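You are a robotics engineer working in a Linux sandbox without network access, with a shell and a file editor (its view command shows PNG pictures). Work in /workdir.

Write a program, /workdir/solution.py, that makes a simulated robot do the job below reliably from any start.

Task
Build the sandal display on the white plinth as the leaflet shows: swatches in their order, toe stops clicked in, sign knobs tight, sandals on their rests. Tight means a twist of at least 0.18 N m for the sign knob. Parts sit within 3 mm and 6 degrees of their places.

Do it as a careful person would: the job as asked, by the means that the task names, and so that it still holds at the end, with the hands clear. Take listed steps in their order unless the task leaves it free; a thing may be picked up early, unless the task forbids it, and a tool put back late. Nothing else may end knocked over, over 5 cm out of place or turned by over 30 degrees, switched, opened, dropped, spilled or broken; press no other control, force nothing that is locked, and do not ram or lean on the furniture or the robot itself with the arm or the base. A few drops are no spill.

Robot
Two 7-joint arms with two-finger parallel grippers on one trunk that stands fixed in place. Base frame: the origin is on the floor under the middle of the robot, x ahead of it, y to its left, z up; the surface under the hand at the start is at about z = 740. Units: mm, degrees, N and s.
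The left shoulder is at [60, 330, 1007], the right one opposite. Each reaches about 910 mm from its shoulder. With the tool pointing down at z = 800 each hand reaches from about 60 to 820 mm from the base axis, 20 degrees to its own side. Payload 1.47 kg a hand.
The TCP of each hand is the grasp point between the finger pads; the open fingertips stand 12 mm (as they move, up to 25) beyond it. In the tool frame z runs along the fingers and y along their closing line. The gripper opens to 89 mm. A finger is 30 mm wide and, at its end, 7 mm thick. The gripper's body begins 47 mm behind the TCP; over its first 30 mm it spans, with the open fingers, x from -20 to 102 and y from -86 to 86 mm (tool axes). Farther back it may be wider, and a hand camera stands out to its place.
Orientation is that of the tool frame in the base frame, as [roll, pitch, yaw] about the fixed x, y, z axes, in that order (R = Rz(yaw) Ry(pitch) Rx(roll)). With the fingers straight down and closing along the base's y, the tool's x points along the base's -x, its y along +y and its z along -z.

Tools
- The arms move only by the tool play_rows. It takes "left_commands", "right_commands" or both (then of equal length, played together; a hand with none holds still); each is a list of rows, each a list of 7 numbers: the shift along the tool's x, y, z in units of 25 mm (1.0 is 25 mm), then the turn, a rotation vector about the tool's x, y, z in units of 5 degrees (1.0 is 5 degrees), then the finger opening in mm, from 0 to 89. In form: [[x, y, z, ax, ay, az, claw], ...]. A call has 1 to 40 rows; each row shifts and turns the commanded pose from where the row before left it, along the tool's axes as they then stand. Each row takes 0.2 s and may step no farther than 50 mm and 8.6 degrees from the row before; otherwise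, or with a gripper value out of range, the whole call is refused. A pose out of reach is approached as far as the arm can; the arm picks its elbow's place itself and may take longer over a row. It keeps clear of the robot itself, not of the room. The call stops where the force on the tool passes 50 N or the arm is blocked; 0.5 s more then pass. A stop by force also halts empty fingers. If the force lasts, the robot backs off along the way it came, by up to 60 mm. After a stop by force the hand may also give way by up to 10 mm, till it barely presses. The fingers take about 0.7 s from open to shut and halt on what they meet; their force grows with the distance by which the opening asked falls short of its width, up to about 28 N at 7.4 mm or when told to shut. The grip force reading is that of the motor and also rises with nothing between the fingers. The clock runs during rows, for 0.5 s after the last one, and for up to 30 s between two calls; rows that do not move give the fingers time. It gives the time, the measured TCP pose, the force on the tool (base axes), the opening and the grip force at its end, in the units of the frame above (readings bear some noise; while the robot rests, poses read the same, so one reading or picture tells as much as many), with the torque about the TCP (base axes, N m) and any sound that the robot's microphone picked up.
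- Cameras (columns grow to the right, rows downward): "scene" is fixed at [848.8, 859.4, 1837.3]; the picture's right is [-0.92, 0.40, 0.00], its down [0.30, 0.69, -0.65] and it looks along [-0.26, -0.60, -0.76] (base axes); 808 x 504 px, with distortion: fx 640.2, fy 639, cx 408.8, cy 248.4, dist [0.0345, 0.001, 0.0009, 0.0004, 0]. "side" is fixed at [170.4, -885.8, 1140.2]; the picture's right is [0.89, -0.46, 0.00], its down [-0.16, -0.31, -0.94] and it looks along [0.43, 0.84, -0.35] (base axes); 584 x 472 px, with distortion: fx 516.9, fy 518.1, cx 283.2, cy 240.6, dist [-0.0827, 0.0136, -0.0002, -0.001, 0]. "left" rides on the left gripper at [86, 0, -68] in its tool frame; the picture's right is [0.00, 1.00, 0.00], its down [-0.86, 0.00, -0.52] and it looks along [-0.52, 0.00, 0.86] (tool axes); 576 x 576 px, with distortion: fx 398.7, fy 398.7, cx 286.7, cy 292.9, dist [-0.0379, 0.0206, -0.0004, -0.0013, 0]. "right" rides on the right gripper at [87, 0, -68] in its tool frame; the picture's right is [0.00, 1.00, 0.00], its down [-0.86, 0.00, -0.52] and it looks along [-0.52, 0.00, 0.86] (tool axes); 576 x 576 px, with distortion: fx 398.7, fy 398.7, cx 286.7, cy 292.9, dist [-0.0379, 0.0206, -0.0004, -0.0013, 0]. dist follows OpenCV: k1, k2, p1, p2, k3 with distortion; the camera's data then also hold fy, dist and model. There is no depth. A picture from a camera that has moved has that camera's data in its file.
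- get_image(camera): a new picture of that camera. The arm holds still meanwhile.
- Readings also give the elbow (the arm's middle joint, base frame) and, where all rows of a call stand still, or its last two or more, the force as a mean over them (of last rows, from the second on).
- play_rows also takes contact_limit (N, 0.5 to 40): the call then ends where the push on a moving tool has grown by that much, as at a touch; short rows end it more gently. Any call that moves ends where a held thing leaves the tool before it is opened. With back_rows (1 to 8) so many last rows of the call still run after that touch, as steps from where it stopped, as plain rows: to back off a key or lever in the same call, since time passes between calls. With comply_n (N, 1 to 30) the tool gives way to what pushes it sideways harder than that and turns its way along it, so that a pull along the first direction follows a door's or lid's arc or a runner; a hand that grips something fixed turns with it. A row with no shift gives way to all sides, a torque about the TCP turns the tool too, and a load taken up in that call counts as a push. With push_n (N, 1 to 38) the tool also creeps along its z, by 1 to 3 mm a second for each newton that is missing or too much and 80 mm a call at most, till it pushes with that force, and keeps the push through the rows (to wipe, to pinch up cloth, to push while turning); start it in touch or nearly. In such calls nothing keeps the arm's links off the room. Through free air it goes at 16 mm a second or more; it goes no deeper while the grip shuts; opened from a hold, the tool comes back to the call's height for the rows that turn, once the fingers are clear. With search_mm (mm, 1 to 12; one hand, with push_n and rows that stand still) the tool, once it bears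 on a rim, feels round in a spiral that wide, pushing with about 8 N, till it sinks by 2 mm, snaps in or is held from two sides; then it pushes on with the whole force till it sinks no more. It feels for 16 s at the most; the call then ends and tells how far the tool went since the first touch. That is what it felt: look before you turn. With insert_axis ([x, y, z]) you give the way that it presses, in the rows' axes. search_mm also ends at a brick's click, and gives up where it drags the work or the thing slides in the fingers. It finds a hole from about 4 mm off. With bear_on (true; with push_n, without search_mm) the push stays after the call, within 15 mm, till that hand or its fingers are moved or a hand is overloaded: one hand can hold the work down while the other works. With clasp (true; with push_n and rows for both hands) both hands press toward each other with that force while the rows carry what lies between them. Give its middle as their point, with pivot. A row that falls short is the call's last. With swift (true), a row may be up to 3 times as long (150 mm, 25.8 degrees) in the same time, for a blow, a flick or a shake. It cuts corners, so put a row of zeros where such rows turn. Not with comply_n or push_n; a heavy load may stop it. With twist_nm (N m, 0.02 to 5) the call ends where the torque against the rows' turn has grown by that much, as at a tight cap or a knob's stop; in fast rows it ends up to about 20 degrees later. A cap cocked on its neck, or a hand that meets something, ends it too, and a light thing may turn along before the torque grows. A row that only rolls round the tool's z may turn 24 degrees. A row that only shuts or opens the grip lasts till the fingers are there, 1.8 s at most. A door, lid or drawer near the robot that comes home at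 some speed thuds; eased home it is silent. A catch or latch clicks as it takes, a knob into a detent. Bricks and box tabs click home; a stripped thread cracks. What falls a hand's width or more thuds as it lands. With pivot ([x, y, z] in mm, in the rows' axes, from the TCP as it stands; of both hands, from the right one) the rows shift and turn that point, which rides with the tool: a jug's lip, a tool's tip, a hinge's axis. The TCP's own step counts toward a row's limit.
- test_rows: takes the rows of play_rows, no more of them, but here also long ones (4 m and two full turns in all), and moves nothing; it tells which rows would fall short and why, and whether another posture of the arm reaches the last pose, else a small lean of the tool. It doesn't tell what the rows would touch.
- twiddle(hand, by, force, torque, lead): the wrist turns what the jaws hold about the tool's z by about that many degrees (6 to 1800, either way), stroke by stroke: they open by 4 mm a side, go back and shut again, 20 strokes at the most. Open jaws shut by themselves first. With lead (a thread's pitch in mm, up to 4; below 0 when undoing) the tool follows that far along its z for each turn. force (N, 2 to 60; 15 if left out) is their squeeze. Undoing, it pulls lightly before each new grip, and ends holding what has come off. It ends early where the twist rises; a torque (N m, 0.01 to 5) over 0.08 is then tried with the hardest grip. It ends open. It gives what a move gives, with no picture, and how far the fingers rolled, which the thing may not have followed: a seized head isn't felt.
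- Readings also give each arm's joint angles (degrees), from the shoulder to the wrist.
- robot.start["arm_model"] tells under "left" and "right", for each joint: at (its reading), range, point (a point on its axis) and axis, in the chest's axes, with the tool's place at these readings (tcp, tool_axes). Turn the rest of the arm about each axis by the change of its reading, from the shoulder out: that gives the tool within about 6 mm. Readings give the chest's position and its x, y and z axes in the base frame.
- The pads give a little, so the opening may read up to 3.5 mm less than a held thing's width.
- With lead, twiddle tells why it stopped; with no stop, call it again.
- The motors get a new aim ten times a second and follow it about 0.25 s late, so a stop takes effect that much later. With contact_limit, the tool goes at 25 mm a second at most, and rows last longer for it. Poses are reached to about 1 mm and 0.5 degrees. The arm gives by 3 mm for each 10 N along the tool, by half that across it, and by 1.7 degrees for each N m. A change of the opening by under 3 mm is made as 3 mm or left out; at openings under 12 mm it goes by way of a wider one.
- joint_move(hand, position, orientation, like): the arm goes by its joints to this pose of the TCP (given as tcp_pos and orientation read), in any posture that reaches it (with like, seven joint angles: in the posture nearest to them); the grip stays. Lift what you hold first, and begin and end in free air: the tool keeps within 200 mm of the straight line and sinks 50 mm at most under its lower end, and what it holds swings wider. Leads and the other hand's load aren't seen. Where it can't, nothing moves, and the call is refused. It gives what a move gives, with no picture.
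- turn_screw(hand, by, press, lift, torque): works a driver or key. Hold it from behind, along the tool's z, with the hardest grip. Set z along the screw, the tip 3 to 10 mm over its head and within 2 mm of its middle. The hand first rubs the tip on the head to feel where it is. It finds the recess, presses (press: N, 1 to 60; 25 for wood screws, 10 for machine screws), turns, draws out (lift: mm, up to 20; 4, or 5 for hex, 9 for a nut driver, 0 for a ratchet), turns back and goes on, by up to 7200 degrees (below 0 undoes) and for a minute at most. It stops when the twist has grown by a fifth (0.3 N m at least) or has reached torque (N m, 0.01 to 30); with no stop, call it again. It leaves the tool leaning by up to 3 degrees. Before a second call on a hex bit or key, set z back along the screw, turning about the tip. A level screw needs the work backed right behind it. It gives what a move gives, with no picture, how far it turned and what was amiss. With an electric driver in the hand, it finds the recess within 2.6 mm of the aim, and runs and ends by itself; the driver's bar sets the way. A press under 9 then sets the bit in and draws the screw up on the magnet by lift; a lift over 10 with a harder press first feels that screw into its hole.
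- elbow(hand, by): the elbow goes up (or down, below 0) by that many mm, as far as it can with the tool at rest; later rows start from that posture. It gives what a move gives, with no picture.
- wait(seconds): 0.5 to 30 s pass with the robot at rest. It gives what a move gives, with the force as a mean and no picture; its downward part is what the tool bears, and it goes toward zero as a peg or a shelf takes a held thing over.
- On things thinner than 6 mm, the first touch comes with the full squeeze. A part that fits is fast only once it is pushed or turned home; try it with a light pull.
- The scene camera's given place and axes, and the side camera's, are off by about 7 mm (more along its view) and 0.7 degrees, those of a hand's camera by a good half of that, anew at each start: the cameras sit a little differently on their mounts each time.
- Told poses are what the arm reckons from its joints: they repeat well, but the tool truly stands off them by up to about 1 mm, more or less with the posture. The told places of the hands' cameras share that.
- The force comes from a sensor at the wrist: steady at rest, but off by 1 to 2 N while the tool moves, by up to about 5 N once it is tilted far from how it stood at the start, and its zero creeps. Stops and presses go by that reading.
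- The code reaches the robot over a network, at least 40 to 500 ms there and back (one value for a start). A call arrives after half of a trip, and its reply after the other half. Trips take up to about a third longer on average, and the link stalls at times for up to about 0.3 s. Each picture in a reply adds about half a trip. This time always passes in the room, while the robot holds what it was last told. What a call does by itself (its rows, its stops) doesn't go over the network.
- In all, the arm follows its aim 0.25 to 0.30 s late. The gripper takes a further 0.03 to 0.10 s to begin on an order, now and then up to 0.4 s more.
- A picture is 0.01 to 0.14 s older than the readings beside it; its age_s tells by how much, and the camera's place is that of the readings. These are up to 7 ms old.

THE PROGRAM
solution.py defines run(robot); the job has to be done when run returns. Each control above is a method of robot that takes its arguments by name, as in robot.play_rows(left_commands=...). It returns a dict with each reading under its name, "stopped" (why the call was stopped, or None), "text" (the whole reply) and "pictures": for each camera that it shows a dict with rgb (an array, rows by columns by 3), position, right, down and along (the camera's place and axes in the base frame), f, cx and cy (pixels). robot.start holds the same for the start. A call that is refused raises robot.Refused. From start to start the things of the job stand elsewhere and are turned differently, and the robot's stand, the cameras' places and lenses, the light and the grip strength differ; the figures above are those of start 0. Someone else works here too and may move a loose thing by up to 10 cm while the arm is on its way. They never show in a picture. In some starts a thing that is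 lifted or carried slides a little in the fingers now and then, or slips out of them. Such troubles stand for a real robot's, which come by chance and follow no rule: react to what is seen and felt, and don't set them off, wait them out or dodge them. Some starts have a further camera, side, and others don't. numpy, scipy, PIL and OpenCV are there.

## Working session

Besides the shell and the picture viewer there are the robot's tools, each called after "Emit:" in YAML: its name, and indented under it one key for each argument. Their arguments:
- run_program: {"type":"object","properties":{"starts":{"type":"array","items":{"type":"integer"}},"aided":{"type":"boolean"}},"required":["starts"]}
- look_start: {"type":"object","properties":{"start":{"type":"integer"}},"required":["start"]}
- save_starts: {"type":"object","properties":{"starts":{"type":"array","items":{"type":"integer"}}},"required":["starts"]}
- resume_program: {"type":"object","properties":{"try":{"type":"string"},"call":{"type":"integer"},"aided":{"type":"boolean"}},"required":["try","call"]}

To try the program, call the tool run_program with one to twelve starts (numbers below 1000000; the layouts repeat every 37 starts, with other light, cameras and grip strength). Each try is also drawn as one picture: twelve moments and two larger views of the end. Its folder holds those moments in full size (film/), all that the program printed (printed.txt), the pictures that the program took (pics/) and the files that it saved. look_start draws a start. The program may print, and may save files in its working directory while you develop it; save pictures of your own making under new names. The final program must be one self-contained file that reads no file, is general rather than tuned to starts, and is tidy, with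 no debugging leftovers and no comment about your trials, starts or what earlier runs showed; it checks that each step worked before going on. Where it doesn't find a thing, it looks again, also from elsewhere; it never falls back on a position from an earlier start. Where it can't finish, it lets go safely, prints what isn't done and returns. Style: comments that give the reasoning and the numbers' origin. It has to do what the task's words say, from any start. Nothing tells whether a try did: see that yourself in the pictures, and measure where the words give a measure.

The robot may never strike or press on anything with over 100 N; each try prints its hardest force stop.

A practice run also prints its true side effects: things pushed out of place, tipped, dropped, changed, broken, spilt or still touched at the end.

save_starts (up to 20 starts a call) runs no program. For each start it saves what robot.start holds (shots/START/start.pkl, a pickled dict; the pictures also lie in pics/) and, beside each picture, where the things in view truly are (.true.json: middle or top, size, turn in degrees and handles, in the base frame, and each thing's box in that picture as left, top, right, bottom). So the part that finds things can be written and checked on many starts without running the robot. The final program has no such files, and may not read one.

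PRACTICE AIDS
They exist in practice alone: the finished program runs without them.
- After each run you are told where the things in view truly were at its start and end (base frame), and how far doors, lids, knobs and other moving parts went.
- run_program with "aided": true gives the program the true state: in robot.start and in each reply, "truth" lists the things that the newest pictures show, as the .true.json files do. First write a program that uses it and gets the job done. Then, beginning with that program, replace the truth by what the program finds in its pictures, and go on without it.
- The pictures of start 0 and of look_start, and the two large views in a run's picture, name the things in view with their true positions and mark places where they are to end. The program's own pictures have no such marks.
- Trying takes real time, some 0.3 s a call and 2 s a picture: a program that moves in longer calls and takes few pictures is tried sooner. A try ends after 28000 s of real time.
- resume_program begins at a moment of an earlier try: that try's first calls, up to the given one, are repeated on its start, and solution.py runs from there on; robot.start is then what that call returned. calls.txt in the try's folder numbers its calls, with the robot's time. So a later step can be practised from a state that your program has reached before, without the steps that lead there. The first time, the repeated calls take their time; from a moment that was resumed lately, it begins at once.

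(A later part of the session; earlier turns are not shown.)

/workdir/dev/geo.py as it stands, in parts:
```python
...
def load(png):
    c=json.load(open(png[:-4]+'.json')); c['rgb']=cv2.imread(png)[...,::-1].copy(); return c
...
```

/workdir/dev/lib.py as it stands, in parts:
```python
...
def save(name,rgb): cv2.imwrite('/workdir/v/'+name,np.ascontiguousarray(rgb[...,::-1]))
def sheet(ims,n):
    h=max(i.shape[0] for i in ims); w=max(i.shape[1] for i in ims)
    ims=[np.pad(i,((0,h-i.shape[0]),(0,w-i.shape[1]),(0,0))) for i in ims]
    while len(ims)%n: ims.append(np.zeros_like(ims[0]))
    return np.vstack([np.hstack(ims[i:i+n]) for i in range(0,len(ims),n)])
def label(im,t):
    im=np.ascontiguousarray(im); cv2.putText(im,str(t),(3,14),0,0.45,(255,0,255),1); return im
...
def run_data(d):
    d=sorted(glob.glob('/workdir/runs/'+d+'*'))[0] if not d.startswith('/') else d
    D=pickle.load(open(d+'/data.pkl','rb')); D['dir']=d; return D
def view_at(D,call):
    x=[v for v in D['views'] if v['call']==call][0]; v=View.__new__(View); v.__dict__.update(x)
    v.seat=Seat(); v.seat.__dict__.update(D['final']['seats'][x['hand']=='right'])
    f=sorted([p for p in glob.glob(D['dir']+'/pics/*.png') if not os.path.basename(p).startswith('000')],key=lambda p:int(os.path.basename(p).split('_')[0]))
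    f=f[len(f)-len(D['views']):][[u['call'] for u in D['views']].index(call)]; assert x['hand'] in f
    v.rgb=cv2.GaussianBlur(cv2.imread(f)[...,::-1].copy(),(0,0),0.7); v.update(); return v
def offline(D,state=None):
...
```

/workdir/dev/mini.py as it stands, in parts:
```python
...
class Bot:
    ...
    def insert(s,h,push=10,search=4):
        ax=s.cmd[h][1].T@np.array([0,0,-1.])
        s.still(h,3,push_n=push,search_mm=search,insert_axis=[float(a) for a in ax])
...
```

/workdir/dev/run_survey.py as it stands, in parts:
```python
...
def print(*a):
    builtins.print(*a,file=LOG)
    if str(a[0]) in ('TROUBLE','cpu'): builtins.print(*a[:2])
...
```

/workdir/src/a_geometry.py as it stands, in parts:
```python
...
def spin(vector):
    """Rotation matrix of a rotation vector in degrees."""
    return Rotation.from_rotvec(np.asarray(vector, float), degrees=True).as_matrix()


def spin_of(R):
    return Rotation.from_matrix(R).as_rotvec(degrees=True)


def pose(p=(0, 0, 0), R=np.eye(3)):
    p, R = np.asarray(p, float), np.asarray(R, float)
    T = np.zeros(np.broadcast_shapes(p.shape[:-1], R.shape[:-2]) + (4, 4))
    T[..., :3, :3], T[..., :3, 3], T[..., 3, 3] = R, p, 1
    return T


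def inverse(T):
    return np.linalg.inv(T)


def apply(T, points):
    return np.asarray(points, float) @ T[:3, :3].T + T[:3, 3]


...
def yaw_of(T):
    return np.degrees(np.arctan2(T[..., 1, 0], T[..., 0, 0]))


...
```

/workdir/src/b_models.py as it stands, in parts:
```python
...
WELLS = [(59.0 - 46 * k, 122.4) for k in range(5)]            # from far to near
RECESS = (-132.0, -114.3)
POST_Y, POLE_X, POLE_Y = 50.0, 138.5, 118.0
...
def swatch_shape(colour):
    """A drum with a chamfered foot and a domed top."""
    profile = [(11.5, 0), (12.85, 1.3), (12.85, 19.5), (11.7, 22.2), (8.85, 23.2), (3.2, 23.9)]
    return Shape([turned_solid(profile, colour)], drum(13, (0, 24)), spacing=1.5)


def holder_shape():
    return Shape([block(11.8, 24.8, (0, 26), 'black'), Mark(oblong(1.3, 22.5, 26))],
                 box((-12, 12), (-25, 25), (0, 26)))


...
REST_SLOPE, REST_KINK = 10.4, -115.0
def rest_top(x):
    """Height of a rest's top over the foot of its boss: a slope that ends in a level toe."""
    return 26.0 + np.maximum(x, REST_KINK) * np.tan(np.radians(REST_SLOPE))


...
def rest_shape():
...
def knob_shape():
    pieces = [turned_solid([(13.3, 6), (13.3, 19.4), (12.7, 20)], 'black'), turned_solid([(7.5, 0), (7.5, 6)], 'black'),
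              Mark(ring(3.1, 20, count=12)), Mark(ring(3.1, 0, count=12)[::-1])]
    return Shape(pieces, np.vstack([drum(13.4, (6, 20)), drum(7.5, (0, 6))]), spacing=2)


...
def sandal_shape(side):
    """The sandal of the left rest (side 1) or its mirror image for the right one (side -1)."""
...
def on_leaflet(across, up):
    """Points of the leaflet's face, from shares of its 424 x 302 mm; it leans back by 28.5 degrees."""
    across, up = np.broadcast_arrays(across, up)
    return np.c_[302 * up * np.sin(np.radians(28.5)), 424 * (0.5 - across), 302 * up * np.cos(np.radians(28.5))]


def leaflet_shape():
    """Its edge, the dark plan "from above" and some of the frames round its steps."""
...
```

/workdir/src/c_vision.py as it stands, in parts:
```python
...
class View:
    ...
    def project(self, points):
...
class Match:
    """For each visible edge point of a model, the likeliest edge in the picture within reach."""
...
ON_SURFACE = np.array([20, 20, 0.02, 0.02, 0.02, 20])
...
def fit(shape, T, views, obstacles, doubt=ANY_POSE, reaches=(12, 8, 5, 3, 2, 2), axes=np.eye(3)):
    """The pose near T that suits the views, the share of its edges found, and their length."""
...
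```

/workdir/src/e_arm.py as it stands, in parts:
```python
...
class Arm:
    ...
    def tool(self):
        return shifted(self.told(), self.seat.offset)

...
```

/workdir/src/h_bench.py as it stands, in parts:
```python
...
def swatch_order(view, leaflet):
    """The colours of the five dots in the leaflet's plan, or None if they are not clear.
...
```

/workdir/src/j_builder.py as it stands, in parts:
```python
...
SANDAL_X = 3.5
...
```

View /workdir/runs/025_start160/film.png

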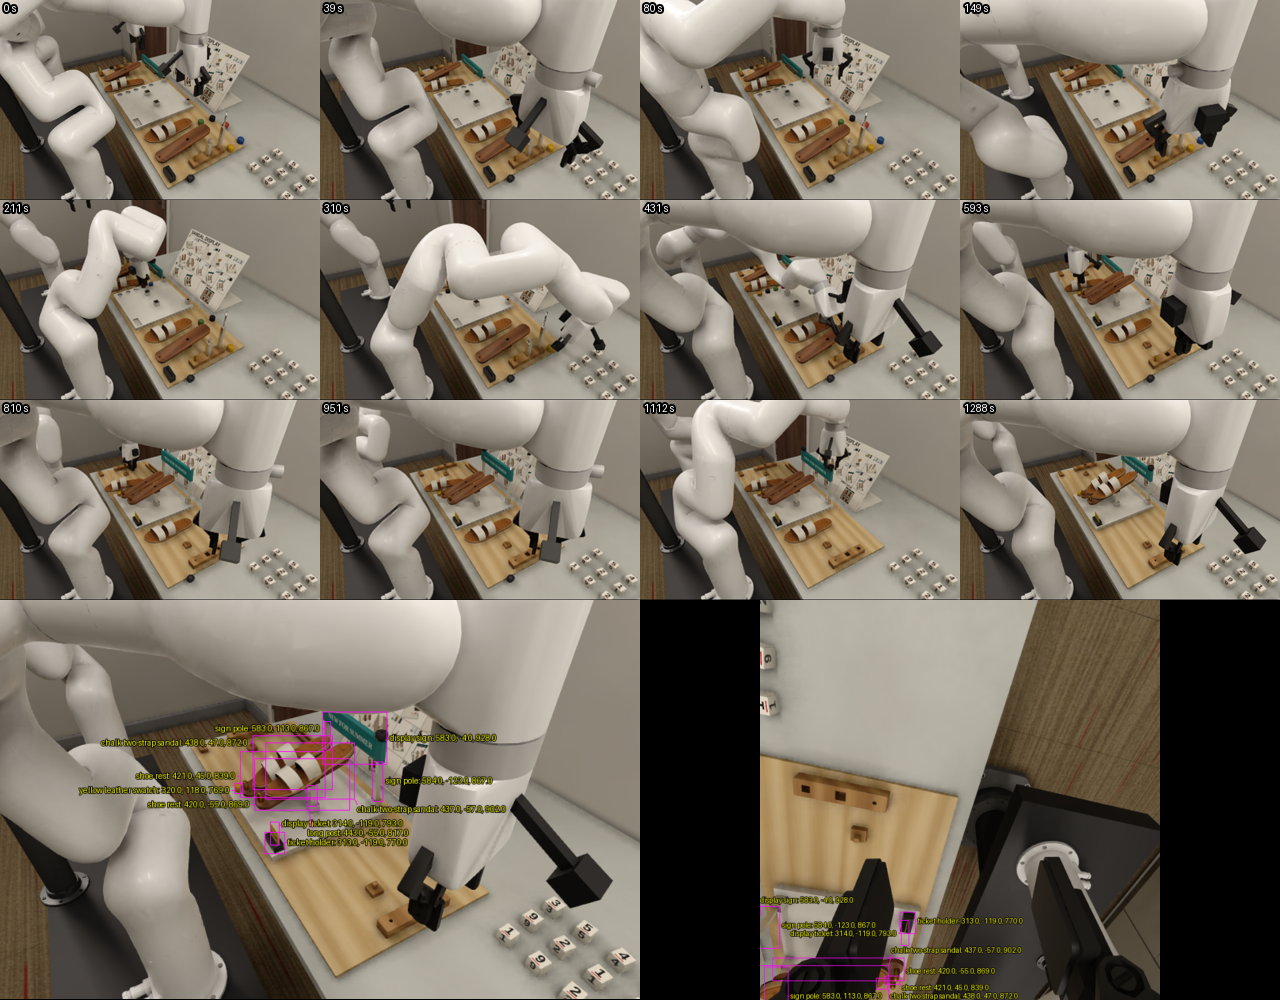

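```bash
cd /workdir; cat > /tmp/a.py <<'E'
import sys; sys.path.insert(0,'/workdir/dev')
from lib import *
shape=leaflet_shape(); out=[]
def find(kit,views):
    def best(poses,doubt,reaches): return max((fit(shape,T,views,(),doubt,reaches) for T in poses),key=lambda r:r[1])
    T=best([kit@pose((x,0,-22.5),spin(Z*yaw)) for x in range(215,296,15) for yaw in (-8,-4,0,4,8)],ON_SURFACE,(12,7,3))[0]
    T=best([T@pose(Y*y) for y in range(-180,181,6)],ON_SURFACE,(5,3))[0]
    return fit(shape,T,views,(),(9,9,2,1,2,5),(6,4,3,2,2))
import time
for n in (149,150,151,153,157,158,160,161,164):
    D=run_data('025_start%d'%n); kit=D['final']['kit']
    calls=[x['call'] for x in D['views'][18:20]]
    v,c=[view_at(D,k) for k in calls]
    t=time.time(); T,share,_=find(kit,[v]); t=time.time()-t
    T2,s2,_=fit(shape,T,[c],(),(2,2,1,.3,.3,.3),(6,4,3,2,2))
    print(n,(inverse(kit)@T)[:3,3],round(yaw_of(T),1),spin_of(T[:3,:3]),round(share,2),round(s2,2),swatch_order(c,T2),round(t,1))
    a,u=np.meshgrid(np.linspace(0.69,0.885,660),np.linspace(0.29,0.015,664))
    P=apply(T2,on_leaflet(a.ravel(),u.ravel()))
    raw=cv2.remap(c.rgb,c.project(P).reshape(664,660,2).astype(np.float32),None,cv2.INTER_CUBIC)
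    out.append(raw)
pickle.dump(out,open('/tmp/plans.pkl','wb'))
save('a.png',sheet([cv2.resize(o,None,fx=.45,fy=.45,interpolation=cv2.INTER_AREA) for o in out],5))
E
python /tmp/a.py
```

```text
149 [255.27  23.59 -21.67] 1.6 [0.09 0.98 1.57] 0.77 0.82 ['blue', 'red', 'green', 'black', 'yellow'] 0.9
150 [250.91  42.76 -21.03] -2.2 [ 0.31  0.89 -2.2 ] 0.7 0.69 ['blue', 'red', 'green', 'black', 'yellow'] 0.4
151 [ 241.93 -127.84  -21.91] 0.3 [0.22 1.11 0.3 ] 0.7 0.8 ['blue', 'red', 'green', 'black', 'yellow'] 0.9
153 [243.44  24.12 -21.85] 4.9 [-0.07  0.98  4.85] 0.7 0.79 ['blue', 'red', 'green', 'black', 'yellow'] 0.9
157 [250.43 -75.57 -21.88] 1.5 [0.01 0.88 1.46] 0.68 0.77 ['blue', 'red', 'green', 'black', 'yellow'] 1.0
158 [226.46  -8.69 -21.98] -2.8 [ 0.04  1.1  -2.8 ] 0.69 0.79 ['blue', 'red', 'green', 'black', 'yellow'] 0.9
160 [225.65 -12.69 -21.73] 0.3 [0.1  1.13 0.29] 0.63 0.74 ['blue', 'red', 'green', 'black', 'yellow'] 0.8
161 [236.7   88.92 -21.14] -7.5 [ 0.07  0.98 -7.45] 0.81 0.84 ['blue', 'red', 'green', 'black', 'yellow'] 0.9
164 [241.24 -61.52 -21.88] -3.2 [ 0.05  1.12 -3.16] 0.64 0.75 ['blue', 'red', 'green', 'black', 'yellow'] 0.9
```

View /workdir/v/a.png

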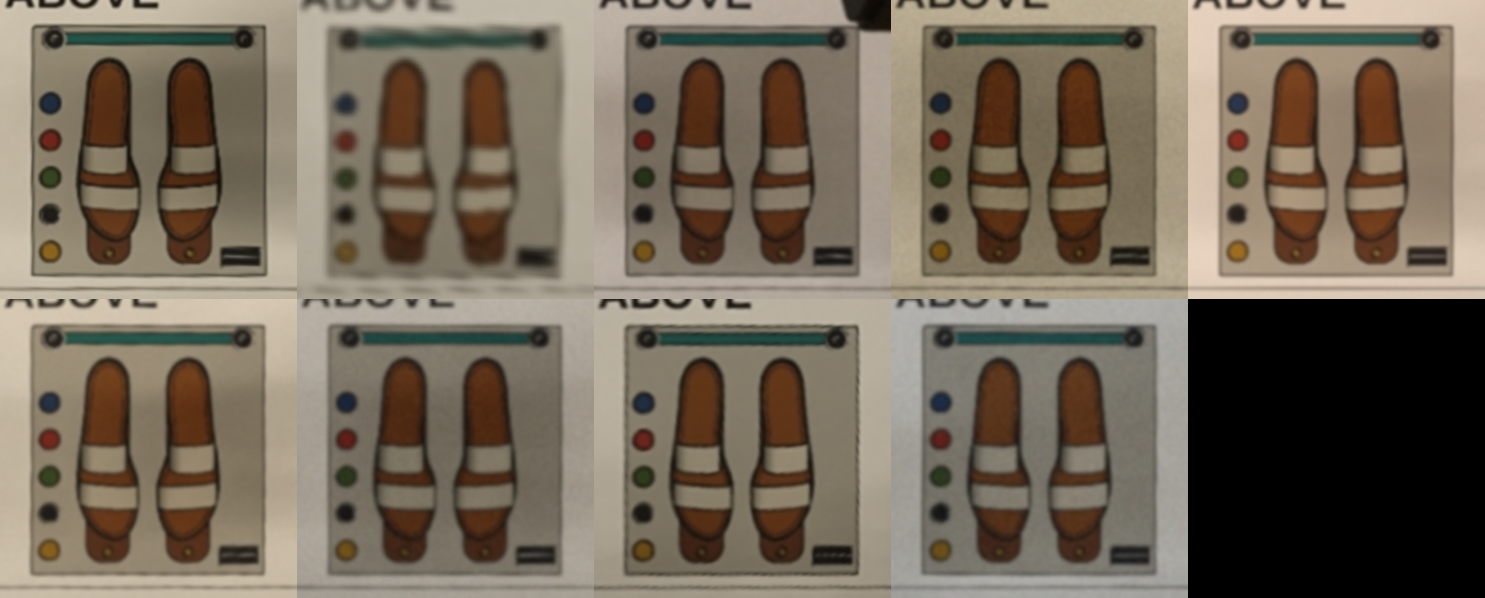

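```bash
cd /workdir; cat > /tmp/a.py <<'E'
import sys; sys.path.insert(0,'/workdir/dev')
from lib import *
P=pickle.load(open('/tmp/plans.pkl','rb')); P=[P[i] for i in (0,2,3,4,5,6,7)]
g=lambda im: cv2.cvtColor(im,cv2.COLOR_RGB2GRAY).astype(np.float32)
ref=g(P[0]); acc=[]
for im in P:
    H=np.eye(3,dtype=np.float32)
    _,H=cv2.findTransformECC(ref,g(im),H,cv2.MOTION_HOMOGRAPHY,(3,100,1e-6),None,5)
    w=cv2.warpPerspective(im.astype(np.float32),H,(660,664),flags=cv2.INTER_CUBIC|cv2.WARP_INVERSE_MAP,borderMode=cv2.BORDER_REPLICATE)
    acc.append(w/w[300:600,530:570].mean((0,1)))
A=np.mean(acc,0); A=A+1.2*(A-cv2.GaussianBlur(A,(0,0),4))
im=np.clip((np.maximum(A,0))**0.7*215,0,255).astype(np.uint8)
G=A.mean(2)
def dark(v,lo,hi):
    k=lo+v[lo:hi].argmin(); a,b,c=v[k-1:k+2]; return k+0.5*(a-c)/(a+c-2*b)
top=dark(G[:,200:450].mean(1),45,70); bot=dark(G[:,100:450].mean(1),595,625); le=dark(G[150:550].mean(0),60,85); ri=dark(G[150:500].mean(0),575,605)
print(top,bot,le,ri,(bot-top)/310,(ri-le)/290)
px=lambda p: np.c_[(le+ri)/2-p[:,1]*(ri-le)/290,(top+bot)/2-p[:,0]*(bot-top)/310]
big=cv2.resize(im,None,fx=1.5,fy=1.5,interpolation=cv2.INTER_CUBIC); ov=big.copy()
def draw(shape,T,col):
    for pc in shape.pieces:
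        for a,b,s in zip(pc.start,pc.end,pc.sharp):
            if s:
                q=((px(apply(T,np.array([a,b])))+.5)*1.5-.5)*8; cv2.line(ov,tuple(q[0].astype(int)),tuple(q[1].astype(int)),col,1,cv2.LINE_AA,3)
for side in (1,-1):
    R=pose((0,side*50,0)); 
    if side==1: draw(rest_shape(),R,(0,255,255))
    draw(sandal_shape(side),R@pose((SANDAL_X,0,rest_top(SANDAL_X)),spin(Y*-REST_SLOPE)),(0,255,0))
    draw(knob_shape(),pose((POLE_X,side*POLE_Y,0)),(255,255,0))
for w in WELLS: draw(swatch_shape('red'),pose((*w,0)),(255,255,0))
draw(holder_shape(),pose((*RECESS,0)),(255,255,0))
save('a.png',np.hstack([big[60:950,90:910],ov[60:950,90:910]]))
E
python /tmp/a.py
```

```text
58.43882769346237 609.9111045524478 73.4836890399456 588.8217650651932 1.7789428285773723 1.7770278483629227
```

View /workdir/v/a.png

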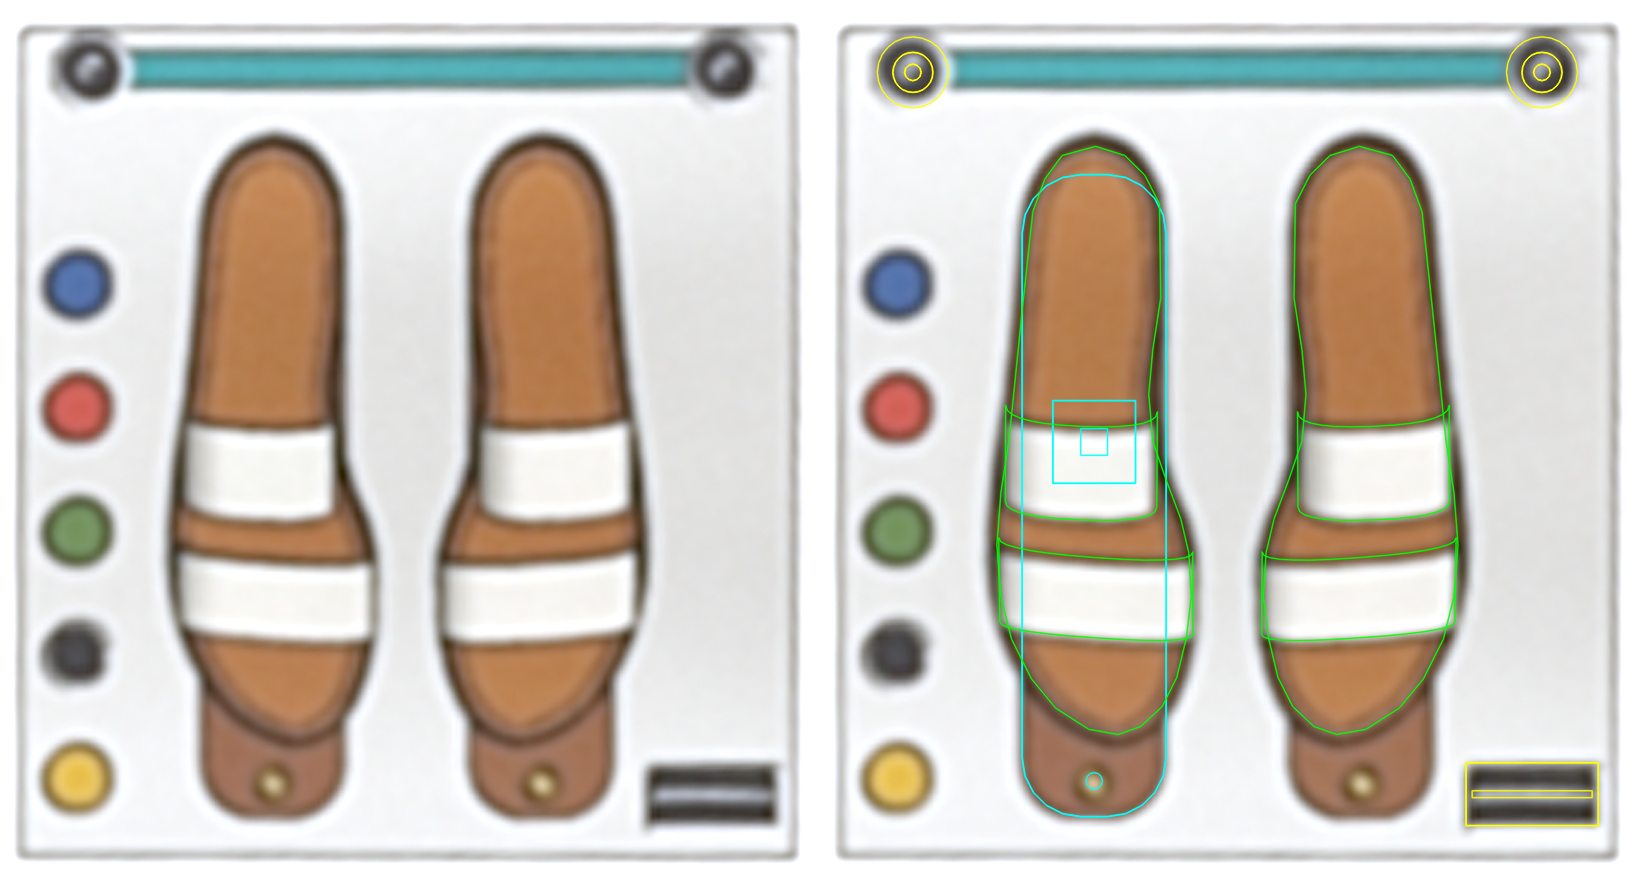

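```bash
cd /workdir; cat > /tmp/a.py <<'E'
import sys; sys.path.insert(0,'/workdir/dev')
from lib import *
ims=[]
for n in (149,160,161):
    D=run_data('025_start%d'%n); b=offline(D)
    for x in D['views']:
        if 'held' in x and 'sandal' in x['held'][0]:
            v=view_at(D,x['call']); part=[p for p in b.parts if p.name==x['held'][0]][0]
            m=Match(part.shape,v.tool@x['held'][1],v,(),2); im=((v.rgb/255.)**.7*255).astype(np.uint8)
            for p,st,o in zip(m.pixels,m.strength,m.offset):
                cv2.circle(im,(int(p[0]*8),int(p[1]*8)),12,(0,255,0) if st*np.exp(-.5*(o/1.2)**2)>0.35 else (255,0,255),-1,cv2.LINE_AA,3)
            ims.append(label(im[:,60:520],(n,x['call'])))
save('a.png',sheet(ims[:3],3))
E
python /tmp/a.py; grep -E "sandal" runs/025_start161/log.txt | tail -22 | cut -c1-220
```

```text
  76  121 spot right sandal 0.78 (array([ -29.7, -220.3,   12.5]), 0.1, -0.3, '{err [ 0.8  0.  -1. ] tilt 0/0 yaw -0/-180}')
  76  121 spot left sandal 0.75 (array([-30.1, 219.5,  12.6]), 0.1, 0.3, '{err [ 0.6  0.4 -0.9] tilt 0/0 yaw 0/-180}')
1183 2106 ===== 19 left sandal
1191 2119 examine left sandal [('left sandal', 0.77, 1), ('left sandal', 0.75, 1)]
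1191 2119 located left sandal (array([-30.1, 220. ,  13.1]), 1.2, 0.5, '{err [-0.5 -0.3 -0.4] tilt 1/0 yaw 0/180}')
1191 2119 miss left sandal 198.9 16.1 {err [-0.5 -0.3 -0.4] tilt 1/0 yaw 0/180}
1192 2119 plan left sandal left 2.3 grip 51 [33.   3.  29.6] 0 open 67.0 headings -6 1 way True
1196 2126 confirm left sandal 0.62 1465.03 [-0.3  0.   0.4] [ 0.2  0.1 -0.2]
1199 2134 gripped left sandal 50.0 51 {err [-0.7 -0.3 -0.1] tilt 1/0 yaw 0/180}
1203 2138 in hand left sandal SLID 0.13 0.1 0.39 837 [0.8 0.1 4.5] -7.5 {err [-0.2 -0.1 -0.8] tilt 15/16 yaw -0/179} {err [ 1.3 -0.1 -5.1] tilt 8/16 yaw -0/179}
1211 2150 confirm left sandal 0.57 1581.77 [ 0.2  0.9 -0.3] [0.5 0.8 0.7]
1211 2150 miss left sandal 0.8 1.1 {err [-0.2 -1.3 -0.2] tilt 15/15 yaw 1/180}
1211 2150 ===== 20 right sandal
1219 2163 examine right sandal [('right sandal', 0.78, 2), ('right sandal', 0.76, 2)]
1219 2163 located right sandal (array([ -29.5, -220.3,   12.9]), 1.7, -0.4, '{err [-0.   0.1 -0.6] tilt 2/0 yaw -0/180}')
1219 2163 miss right sandal 214.2 15.8 {err [-0.   0.1 -0.6] tilt 2/0 yaw -0/180}
1220 2163 plan right sandal right 2.6 grip 51 [33.  -3.  29.6] 0 open 67.0 headings 6 -2 way True
1224 2170 confirm right sandal 0.62 1561.22 [-0.1 -0.4  0.3] [-0.5  0.2 -0.1]
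1227 2177 gripped right sandal 50.0 51 {err [-0.  -0.1 -0.2] tilt 1/0 yaw -0/180}
1231 2182 in hand right sandal SLID 0.08 0.1 0.4 901 [1.5 0.1 3.8] -7.6 {err [ 1.6  0.1 -0.6] tilt 15/15 yaw 0/-179} {err [ 3.5  0.  -4.1] tilt 8/15 yaw -0/-179}
1239 2193 confirm right sandal 0.66 1634.92 [-0.7 -0.3 -0.1] [-0.1  0.6 -0.1]
1239 2193 miss right sandal 0.4 0.7 {err [ 1.5  0.4 -0.4] tilt 15/15 yaw -0/-180}
```

View /workdir/v/a.png

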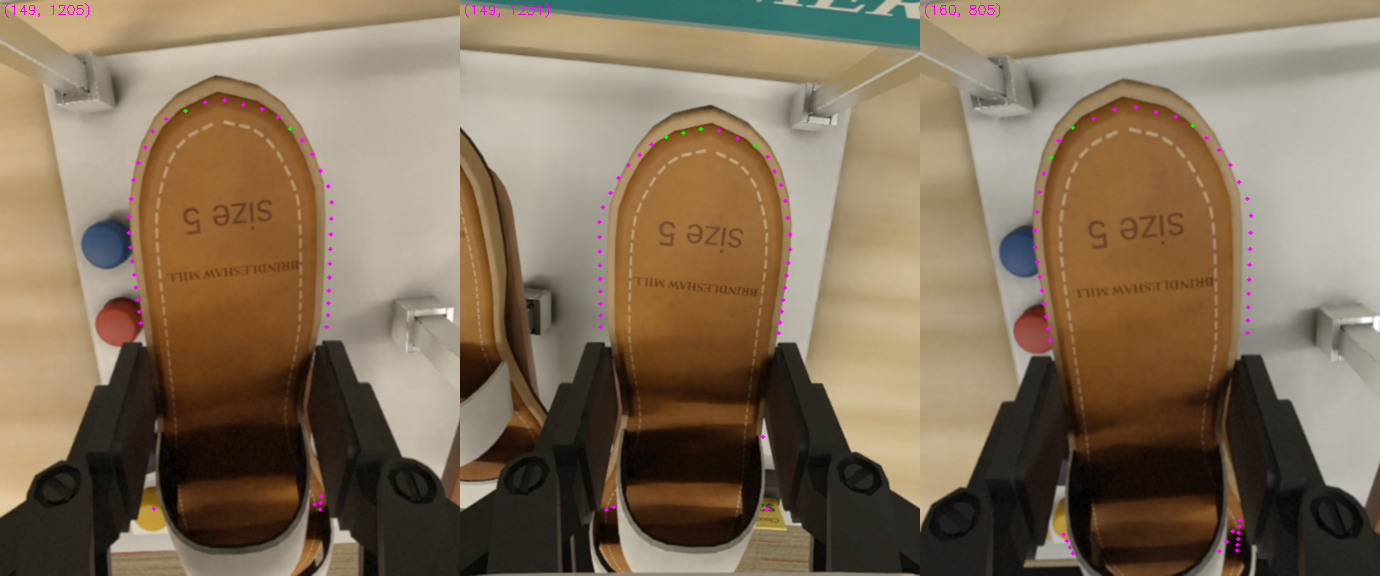

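```bash
cd /workdir; awk '$1>=345 && $1<=400' runs/025_start157/log.txt | cut -c1-210 | grep -v peck; awk '$1>=615' runs/025_start157/log.txt | cut -c1-210 | head -32; echo; awk '$1>=750' runs/025_start158/log.txt | cut -c1-210 | head -12; echo;  awk '$1>=655 && $1<=690' runs/025_start153/log.txt | cut -c1-210
```

```text
 345  501 confirm long post 0.68 366.28 [ 0.5 -1.1 -0.1] [-1.5 -0.6  0.1]
 345  501 miss long post 0.3 1.6 {err [-0.2  0.1 -0. ] tilt 2/0 yaw -90/90}
 345  501 ===== 10 left shoe rest
 351  508 examine left shoe rest [('left shoe rest', 0.55, 10), ('left shoe rest', 0.55, 4), ('left shoe rest', 0.22, 15), ('left shoe rest', 0.18, 10)]
 351  508 located left shoe rest (array([-32.4, 325.7,  20.1]), 9.7, -1.6, '{err [-0.5  0.6  3.8] tilt 10/4 yaw -2/180}')
 351  508 miss left shoe rest 281.3 9.3 {err [-0.5  0.6  3.8] tilt 10/4 yaw -2/180}
 352  508 plan left shoe rest left 1.0 grip 54 [ 7.   0.  38.4] 0 open 70.0 headings -14 0 way True
 355  513 confirm left shoe rest 0.37 1205.01 [-0.7 -0.3 -0.9] [-0.1  2.   0.1]
 355  513 TROUBLE the left shoe rest is not where it was
 361  519 examine left shoe rest [('left shoe rest', 0.56, 10), ('left shoe rest', 0.54, 4), ('left shoe rest', 0.24, 175), ('left shoe rest', 0.21, 9)]
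 361  519 located left shoe rest (array([-31.6, 325.3,  20.8]), 10.0, -1.9, '{err [0.4 0.1 4.6] tilt 10/4 yaw -2/180}')
 361  519 miss left shoe rest 280.7 9.5 {err [0.4 0.1 4.6] tilt 10/4 yaw -2/180}
 362  519 plan left shoe rest left 1.0 grip 54 [ 7.   0.  38.4] 0 open 70.0 headings -14 0 way True
 365  524 confirm left shoe rest 0.35 1209.18 [-0.5  0.  -1.2] [0.  2.6 0.5]
 365  524 TROUBLE the left shoe rest is not where it was
 371  530 examine left shoe rest [('left shoe rest', 0.56, 10), ('left shoe rest', 0.53, 4), ('left shoe rest', 0.23, 173), ('left shoe rest', 0.22, 14)]
 371  530 located left shoe rest (array([-31.7, 325. ,  20.8]), 10.0, -1.9, '{err [ 0.2 -0.2  4.5] tilt 10/4 yaw -2/180}')
 371  530 miss left shoe rest 280.4 9.5 {err [ 0.2 -0.2  4.5] tilt 10/4 yaw -2/180}
 372  530 plan left shoe rest left 1.0 grip 54 [ 7.   0.  38.4] 0 open 70.0 headings -14 0 way True
 375  535 confirm left shoe rest 0.4 1213.64 [-0.4  0.4 -1.3] [0.1 2.6 0.5]
 378  540 gripped left shoe rest 54.4 54 {err [ 0.7 -0.   4.2] tilt 9/4 yaw -1/180}
 382  545 in hand left shoe rest  0.31 0.5 0.45 1188 [-1.6  0.1  3.5] 1.2 {err [0.9 1.4 4.2] tilt 0/10 yaw -0/-179} {err [-0.8  1.3  0.7] tilt 1/10 yaw -1/-179}
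 387  551   touch 22.1 of 18 [ 0.6 -0.1  0.3]
 388  554     > play_rows stopped in row 4 (left hand): it sank and bears again, or is held from two sides; the commanded pose is now the measured one ['the left tool went since the first touch: [-0.6, -1.3, -7
 388  554   search 14.8 [-0.1 -1.9 14.8]
 390  572     > play_rows  ['the left tool went since the first touch: [-0.1, -0.1, -4.1]']
 390  572   seated 10.1 [ 0.6 -2.5 10.1] [ 1.3 -4.5  5. ]
 392  573 in hand left shoe rest SLID 0.18 0.2 0.6 1172 [0.1 0.4 4.7] 0.7 {err [0.4 1.4 5.9] tilt 1/5 yaw 1/-179} {err [0.5 1.1 1.2] tilt 0/5 yaw 0/-179}
 394  577   touch 13.9 of 18 [ 0.4 -4.1 -0.6]
 396  596     > play_rows  ['the left tool went since the first touch: [0.1, -0.2, -3.8]']
 396  596   seated 1.1 [ 0.4 -1.3  1.1] [ 0.5 -0.3  6.5]
 399  599 confirm left shoe rest 0.76 1265.05 [-1.   0.8 -0. ] [0.3 0.2 0.1]
 399  599 miss left shoe rest 1.1 0.4 {err [ 0.6 -0.5  0.8] tilt 5/5 yaw 0/180}
 399  599 ===== 11 right shoe rest
 617  890 gripped left sign pole 12.1 12 {err [-0.4 -0.3 -0. ] tilt 0/0 yaw 0/90}
 621  894 in hand left sign pole  0.45 0.1 0.46 296 [ 0.7  0.  -1.8] 0.4 {err [-0.3  0.1 -0.2] tilt 0/0 yaw -0/90} {err [-0.7  0.1  1.7] tilt 0/0 yaw -0/90}
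 626  901   touch 25.9 of 27 [ 0.5  0.1 -0.2]
 627  910     > play_rows  ['the left tool went since the first touch: [-4.0, -6.6, -0.7]']
 627  910   search 25.4 [-4.3 -7.2 25.4]
 627  910   seated 25.4 [-4.3 -7.2 25.4] [ 2.2 -0.2  5.2]
 629  911 in hand left sign pole SLID 0.26 0.3 0.53 291 [-1.2  0.4  0.3] -1.2 {err [-0.4  1.1 -1.3] tilt 1/3 yaw 0/90} {err [-1.3  0.6 -2.1] tilt 2/3 yaw 0/90}
 634  918   touch 24.6 of 27 [ 1.   0.6 -0.6]
 635  935     > play_rows  ['the left tool went since the first touch: [-0.2, 0.3, -1.3]']
 635  935   search 23.3 [ 0.  -0.4 23.3]
 637  954     > play_rows  ['the left tool went since the first touch: [-0.6, 0.4, -0.3]']
 637  954   seated 22.9 [-1.5 -0.5 22.9] [2.4 1.5 6.5]
 639  955 in hand left sign pole  0.42 0.3 0.47 319 [-0.9  0.2 -0.7] -1.2 {err [-0.3  1.  -3. ] tilt 1/6 yaw -0/90} {err [-1.4  0.8 -2.8] tilt 2/6 yaw -0/90}
 644  961   touch 23.3 of 27 [0.1 1.  2. ]
 646  980     > play_rows  ['the left tool went since the first touch: [0.3, 0.2, -0.3]']
 646  980   seated 22.8 [ 0.  -0.7 22.8] [1.4 0.8 6.2]
 647  981 TROUBLE the left sign pole does not go into its place
 651  985 in hand left sign pole  0.28 0.3 0.34 244 [ 0.9 -0.   1.5] 0.0 {err [ 1.   0.2 -3.7] tilt 0/6 yaw 0/90} {err [ 2.5  0.3 -4.5] tilt 0/6 yaw 0/90}
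 653  988   touch 16.9 of 18.0 [0.5 0.4 0.2]
 654 1005     > play_rows  ['the left tool went since the first touch: [-0.3, 0.0, -2.6]']
 654 1005   search 14.3 [ 0.1  0.2 14.3]
 656 1024     > play_rows  ['the left tool went since the first touch: [-0.6, -0.1, -1.1]']
 656 1024   seated 12.6 [ 1.3  0.6 12.6] [1.6 0.3 6.9]
 658 1025 in hand left sign pole  0.38 0.0 0.44 176 [-1.5  0.1 -2.2] -4.6 {err [ 2.3  0.9 -5. ] tilt 1/18 yaw -0/90} {err [-0.2  0.8 -3.9] tilt 5/18 yaw -0/90}
 663 1031   touch 12.0 of 18.0 [ 0.  -0.3  1.3]
 665 1050     > play_rows  ['the left tool went since the first touch: [-0.4, 0.1, -2.3]']
 665 1050   seated 9.2 [0.1 0.4 9.2] [ 1.6 -0.7  6.8]
 667 1051 in hand left sign pole  0.39 0.2 0.39 274 [-1.5  0.1 -1.2] -1.7 {err [ 3.3  0.6 -6.2] tilt 0/22 yaw 0/90} {err [ 1.4  0.6 -5.9] tilt 2/22 yaw 0/90}
 672 1058   touch 11.7 of 18.0 [ 0.3 -0.1 -1. ]
 674 1076     > play_rows  ['the left tool went since the first touch: [-0.4, -0.6, -3.0]']
 674 1076   seated 5.7 [ 1.  -0.7  5.7] [ 1.3 -1.1  7.7]
 675 1078 could not put back

 752 1164 confirm left sign pole 0.62 225.71 [ 0.3 -1.3  0. ] [-0.4 -0.4 -0.3]
 752 1164 miss left sign pole 0.7 0.6 {err [ 0.4 -1.3 -0.1] tilt 1/0 yaw -0/90}
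 752 1164 ===== 15 right sign pole
 752 1164 miss right sign pole 299.2 0.0 {err [-1.5 -0.7  0.4] tilt 0/0 yaw -0/90}
 756 1169 plan right sign pole right 7.7 grip 12 [-12.7   0.  132. ] 30 open 28.0 headings 3 -13 way True
 759 1173 confirm right sign pole 0.59 205.79 [0.9 1.2 0. ] [ 0.4 -0.  -0.2]
 763 1179 gripped right sign pole 12.1 12 {err [-0.7 -0.2  0.4] tilt 0/0 yaw -0/90}
 764 1181 TROUBLE the right sign pole did not come along
 776 1197 Traceback (most recent call last):
  File "solution.py", line 2385, in run
    work()
    ~~~~^^

 657  992 in hand sign  0.87 0.6 0.88 697 [-0.3  0.5  2.2] 2.2 {err [ 0.6  0.9 -0.6] tilt 0/0 yaw 180/-90} {err [ 0.1  1.1 -2.9] tilt 2/0 yaw 180/-90}
 659  996   touch 64.8 of 70.5 [-0.8 -0.9 -1. ]
 660 1000   seated 0.6 [0.3 0.4 0.6] [-0.9 -0.6  0.4]
 663 1003 confirm sign 0.91 973.41 [ 0.  -0.3  0.2] [-0.6 -0.7 -0.1]
 663 1003 miss sign 0.3 0.9 {err [-0.2  1.1 -0.8] tilt 1/0 yaw 180/-90}
 663 1003 ===== 17 left sign knob
 669 1012 examine left sign knob [('left sign knob', 0.45, 4), ('ticket holder', 0.2, 90), ('black swatch', 0.34, 16), ('left sign knob', 0.46, 4)]
 669 1012 located left sign knob (array([-185.9,  302.1,  -16.6]), 4.0, -56.6, '')
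 669 1012 miss left sign knob 433.4 4.8 
 670 1012 plan left sign knob left 5.6 grip 27 [ 2.6  0.  36.7] 20 open 43.0 headings 6 10 way True
 673 1017 confirm left sign knob 0.33 238.23 [ 0.1 -0.3 -0. ] [ 0.2 -0.2  0.1]
 673 1017 TROUBLE the left sign knob is not where it was
 680 1028 examine left sign knob [('left sign knob', 0.48, 4), ('black swatch', 0.35, 17), ('left sign knob', 0.46, 4)]
 680 1028 located left sign knob (array([-185.8,  302. ,  -16.7]), 3.6, 2.2, '')
 680 1028 miss left sign knob 433.3 4.4 
 681 1028 plan left sign knob left 5.6 grip 27 [ 2.6  0.  36.7] 20 open 43.0 headings 5 10 way True
 684 1032 confirm left sign knob 0.34 241.54 [-0.  -0.2  0.1] [ 0.2 -0.2  0. ]
 684 1032 TROUBLE the left sign knob is not where it was
```

```bash
cd /workdir; cat > /tmp/a.py <<'E'
import sys; sys.path.insert(0,'/workdir/dev')
from lib import *
ims=[]
for n,a,z in ((157,348,366),(157,618,670),(158,755,770),(153,660,685)):
    D=run_data('025_start%d'%n)
    ims+=[cv2.imdecode(np.frombuffer(j,np.uint8),1)[...,::-1] for c,nm,t,j in D['shows'] if a<=c<=z][:6]
save('a.png',sheet(ims,6))
E
python /tmp/a.py
```

```text
(no output)
```

View /workdir/v/a.png

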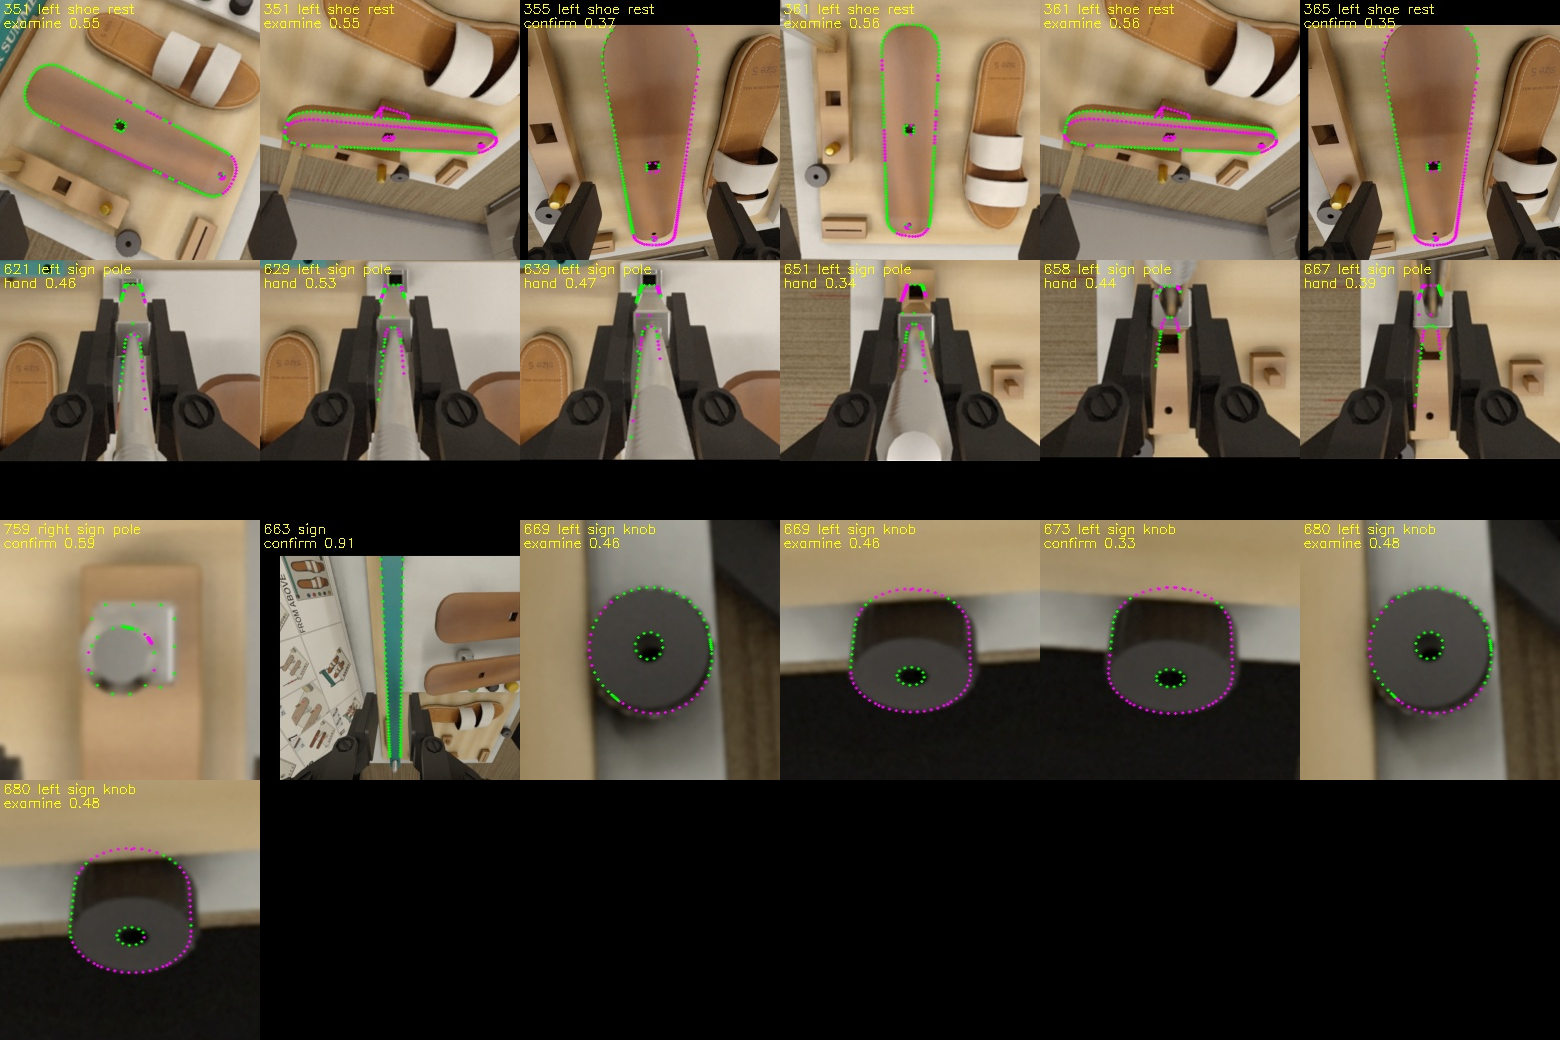

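```bash
cd /workdir; awk '$1>=120 && $1<=140 || $1>=245 && $1<=275 || $1>=360 && $1<=392 || $1>=462 && $1<=500' runs/025_start150/log.txt | cut -c1-200; sed -n '468,478p' runs/025_start150/calls.txt; cat > /tmp/a.py <<'E'
import sys; sys.path.insert(0,'/workdir/dev')
from lib import *
ims=[]
for n,a,z in ((150,474,500),(158,764,780)):
    D=run_data('025_start%d'%n)
    for x in [x for x in D['views'] if a<=x['call']<=z][:4]:
        v=view_at(D,x['call']); ims.append(label(cv2.resize(v.rgb,(400,400),interpolation=cv2.INTER_AREA),(n,x['call'])))
        for t in x['truth']:
            if (n==150 and ('rest' in t['name'] or 'sandal' in t['name'])) or (n==158 and 'pole' in t['name']): print(n,x['call'],t['name'],apply(inverse(D['final']['kit']),t['centre']),t['tilt'],t['yaw'])
save('a.png',sheet(ims,4))
E
python /tmp/a.py | awk '!s[$1 $3 $4 $5 $6 $7]++'
```

```text
 123  202 confirm blue swatch 0.84 226.18 [ 0.4  0.3 -0.1] [-0.2 -0.  -0. ]
 127  208 gripped blue swatch 25.6 26 {err [ 0.  -0.  -0.1] tilt 90/90 yaw 102/0}
 129  209     test_rows: right : row 7, 8, 9 (row 7: joint 1, 7 at its end (1 is at the shoulder); short by 11.0 mm and 11.0 degrees; another posture of t
 132  216     > play_rows  ['right hand out of reach, approached as far as the arm can: row 7 (row 7: joint 1, 5 at its end (1 is at the shoulder); short by 6.0 mm and 7.0 degrees)']
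 132  216 TROUBLE the right arm did not get there: it fell short
 138  225 in hand blue swatch  0.46 0.1 0.47 148 [-0.3  0.1 -0. ] -1.8 {err [-1.7  0.1 -0.2] tilt 90/90 yaw 179/1} {err [-1.6 -0.1 -0.4] tilt 88/90 yaw 96/1}
 251  386 examine black swatch [('black swatch', 0.41, 1), ('black swatch', 0.4, 1), ('right sign knob', 0.33, 1)]
 251  386 doubles [50. 21.]
 251  386 located black swatch (array([ 159.5, -358.8,   -2.1]), 1.3, 98.3, '{err [-16.6 -48.    1.9] tilt 1/0 yaw 98/-15}')
 251  386 miss black swatch 537.1 1.3 {err [-16.6 -48.    1.9] tilt 1/0 yaw 98/-15}
 252  386 plan black swatch right 2.4 grip 26 [ 0.  0. 38.] 0 open 42.0 headings 39 30 way True
 255  393 confirm black swatch 0.0 224.63 [ 0. -0. -0.] [-0.  0. -0.]
 255  393 TROUBLE the black swatch is not where it was
 263  404 examine black swatch [('black swatch', 0.02, 1)]
 266  409 examine black swatch [('black swatch', 0.02, 1)]
 275  419 spot black swatch 0.76 (array([ 109.5, -313.7,   -4.3]), 0.9, -140.4, '{err [ 0.4  1.1 -0.3] tilt 1/0 yaw -140/86}')
 361  543   touch 7.3 of 8.0 [-0.1  0.3  0.1]
 362  561     > play_rows  ['the right tool went since the first touch: [-1.0, -0.2, -0.1]']
 362  561   search 0.6 [-0.8  0.4  0.6]
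 362  561   seated 0.6 [-0.8  0.4  0.6] [-3.8  3.7  1.6]
 365  564 confirm ticket holder 0.73 538.85 [ 0.1 -0.3 -0.1] [ 0.2 -0.2 -0.4]
 365  564 miss ticket holder 0.4 0.5 {err [ 1.  -0.7 -0.1] tilt 0/0 yaw -0/-91}
 365  564 ===== 7 ticket
 365  564 miss ticket 521.2 4.3 {err [-0.9 -0.1  0.1] tilt 4/4 yaw -0/-90}
 368  568 plan ticket left 6.4 grip 2 [ 0.   8.4 49.2] 20 open 18.0 headings -109 -112 way True
 371  571 confirm ticket 0.59 154.3 [ 0.4 -0.   0. ] [-0.1  0.7 -0. ]
 375  577     > play_rows stopped in row 1 (left hand): the force on the tool passed its limit at 50 N (the readings are from after the stop); the commanded pose is now the measured one []
 375  577 gripped ticket 1.5 2 {err [-0.3 -0.   0.1] tilt 5/4 yaw -0/-90}
 379  582 in hand ticket SLID 0.48 0.2 0.65 88 [-1.7  0.3 -0.1] -0.0 {err [-0.2 -0.   0.8] tilt 2/2 yaw -0/-90} {err [-0.5  1.6  0.4] tilt 2/2 yaw -0/-90}
 379  582 confirm ticket holder 0.59 232.18 [-0.7  0.9  0. ] [-0. -0. -0.]
 384  588   touch 10.8 of 11.0 [-0.5 -0.2  1.1]
 385  597     > play_rows stopped in row 4 (left hand): it sank and bears again, or is held from two sides; the commanded pose is now the measured one ['the left tool went since the first touch: [-2.2
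 385  597   search -0.0 [-1.5  3.5  0. ]
 385  597   seated -0.0 [-1.5  3.5  0. ] [-0.4 -0.3  0.7]
 389  600 confirm ticket 0.7 243.66 [ 0.1  0.  -0. ] [-0.   0.5  0. ]
 389  600 miss ticket 0.3 0.5 {err [-0.5 -0.8 -0.1] tilt 0/1 yaw -0/-90}
 389  600 ===== 8 left post
 389  600 miss short post 360.8 0.0 {err [0.1 0.9 0.6] tilt 0/0 yaw -0/90}
 390  600 plan short post left 3.9 grip 16 [-17.7   0.   57. ] 30 open 32.0 headings -117 -132 way True
 462  717 examine right shoe rest [('right shoe rest', 0.65, 4), ('right shoe rest', 0.63, 4), ('right shoe rest', 0.28, 175)]
 462  717 located right shoe rest (array([ -29.8, -325.2,   15.6]), 3.7, 0.1, '{err [ 2.   0.7 -0.2] tilt 4/4 yaw 0/-180}')
 462  717 miss right shoe rest 289.4 1.4 {err [ 2.   0.7 -0.2] tilt 4/4 yaw 0/-180}
 463  717 plan right shoe rest right 0.6 grip 54 [ 7.   0.  38.4] 0 open 70.0 headings 0 0 way True
 467  723 confirm right shoe rest 0.77 1241.73 [-0.1 -1.   0.2] [-0.2  0.1 -0.3]
 471  729 gripped right shoe rest 54.0 54 {err [ 1.9 -0.2  0. ] tilt 4/4 yaw -0/-180}
 474  733     > play_rows stopped in row 6 (right hand): the held thing left the tool; the commanded pose is now the measured one []
 474  733 TROUBLE the right arm did not get there: stopped in row 6 (right hand): the held thing left the tool; the commanded pose is now the measured one
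468 724.2 s play_rows
469 726.9 s play_rows
470 728.0 s play_rows
471 729.4 s play_rows
472 730.7 s play_rows
473 730.8 s test_rows
474 732.7 s play_rows
475 734.4 s play_rows
476 735.8 s play_rows
477 736.0 s test_rows
478 738.4 s play_rows
150 479 shoe rest [-23.98  49.12  73.94] 5 180.0
150 479 chalk two-strap sandal [-30.03 220.11   8.91] 0 -180.0
150 479 shoe rest [ -33.86 -258.9     8.98] 115 177.0
150 479 chalk two-strap sandal [ -29.87 -220.89    8.97] 0 -180.0
158 769 sign pole [137.68 118.77 102.62] 0 90.0
158 769 sign pole [  75.5  -409.31   88.09] 0 90.0
```

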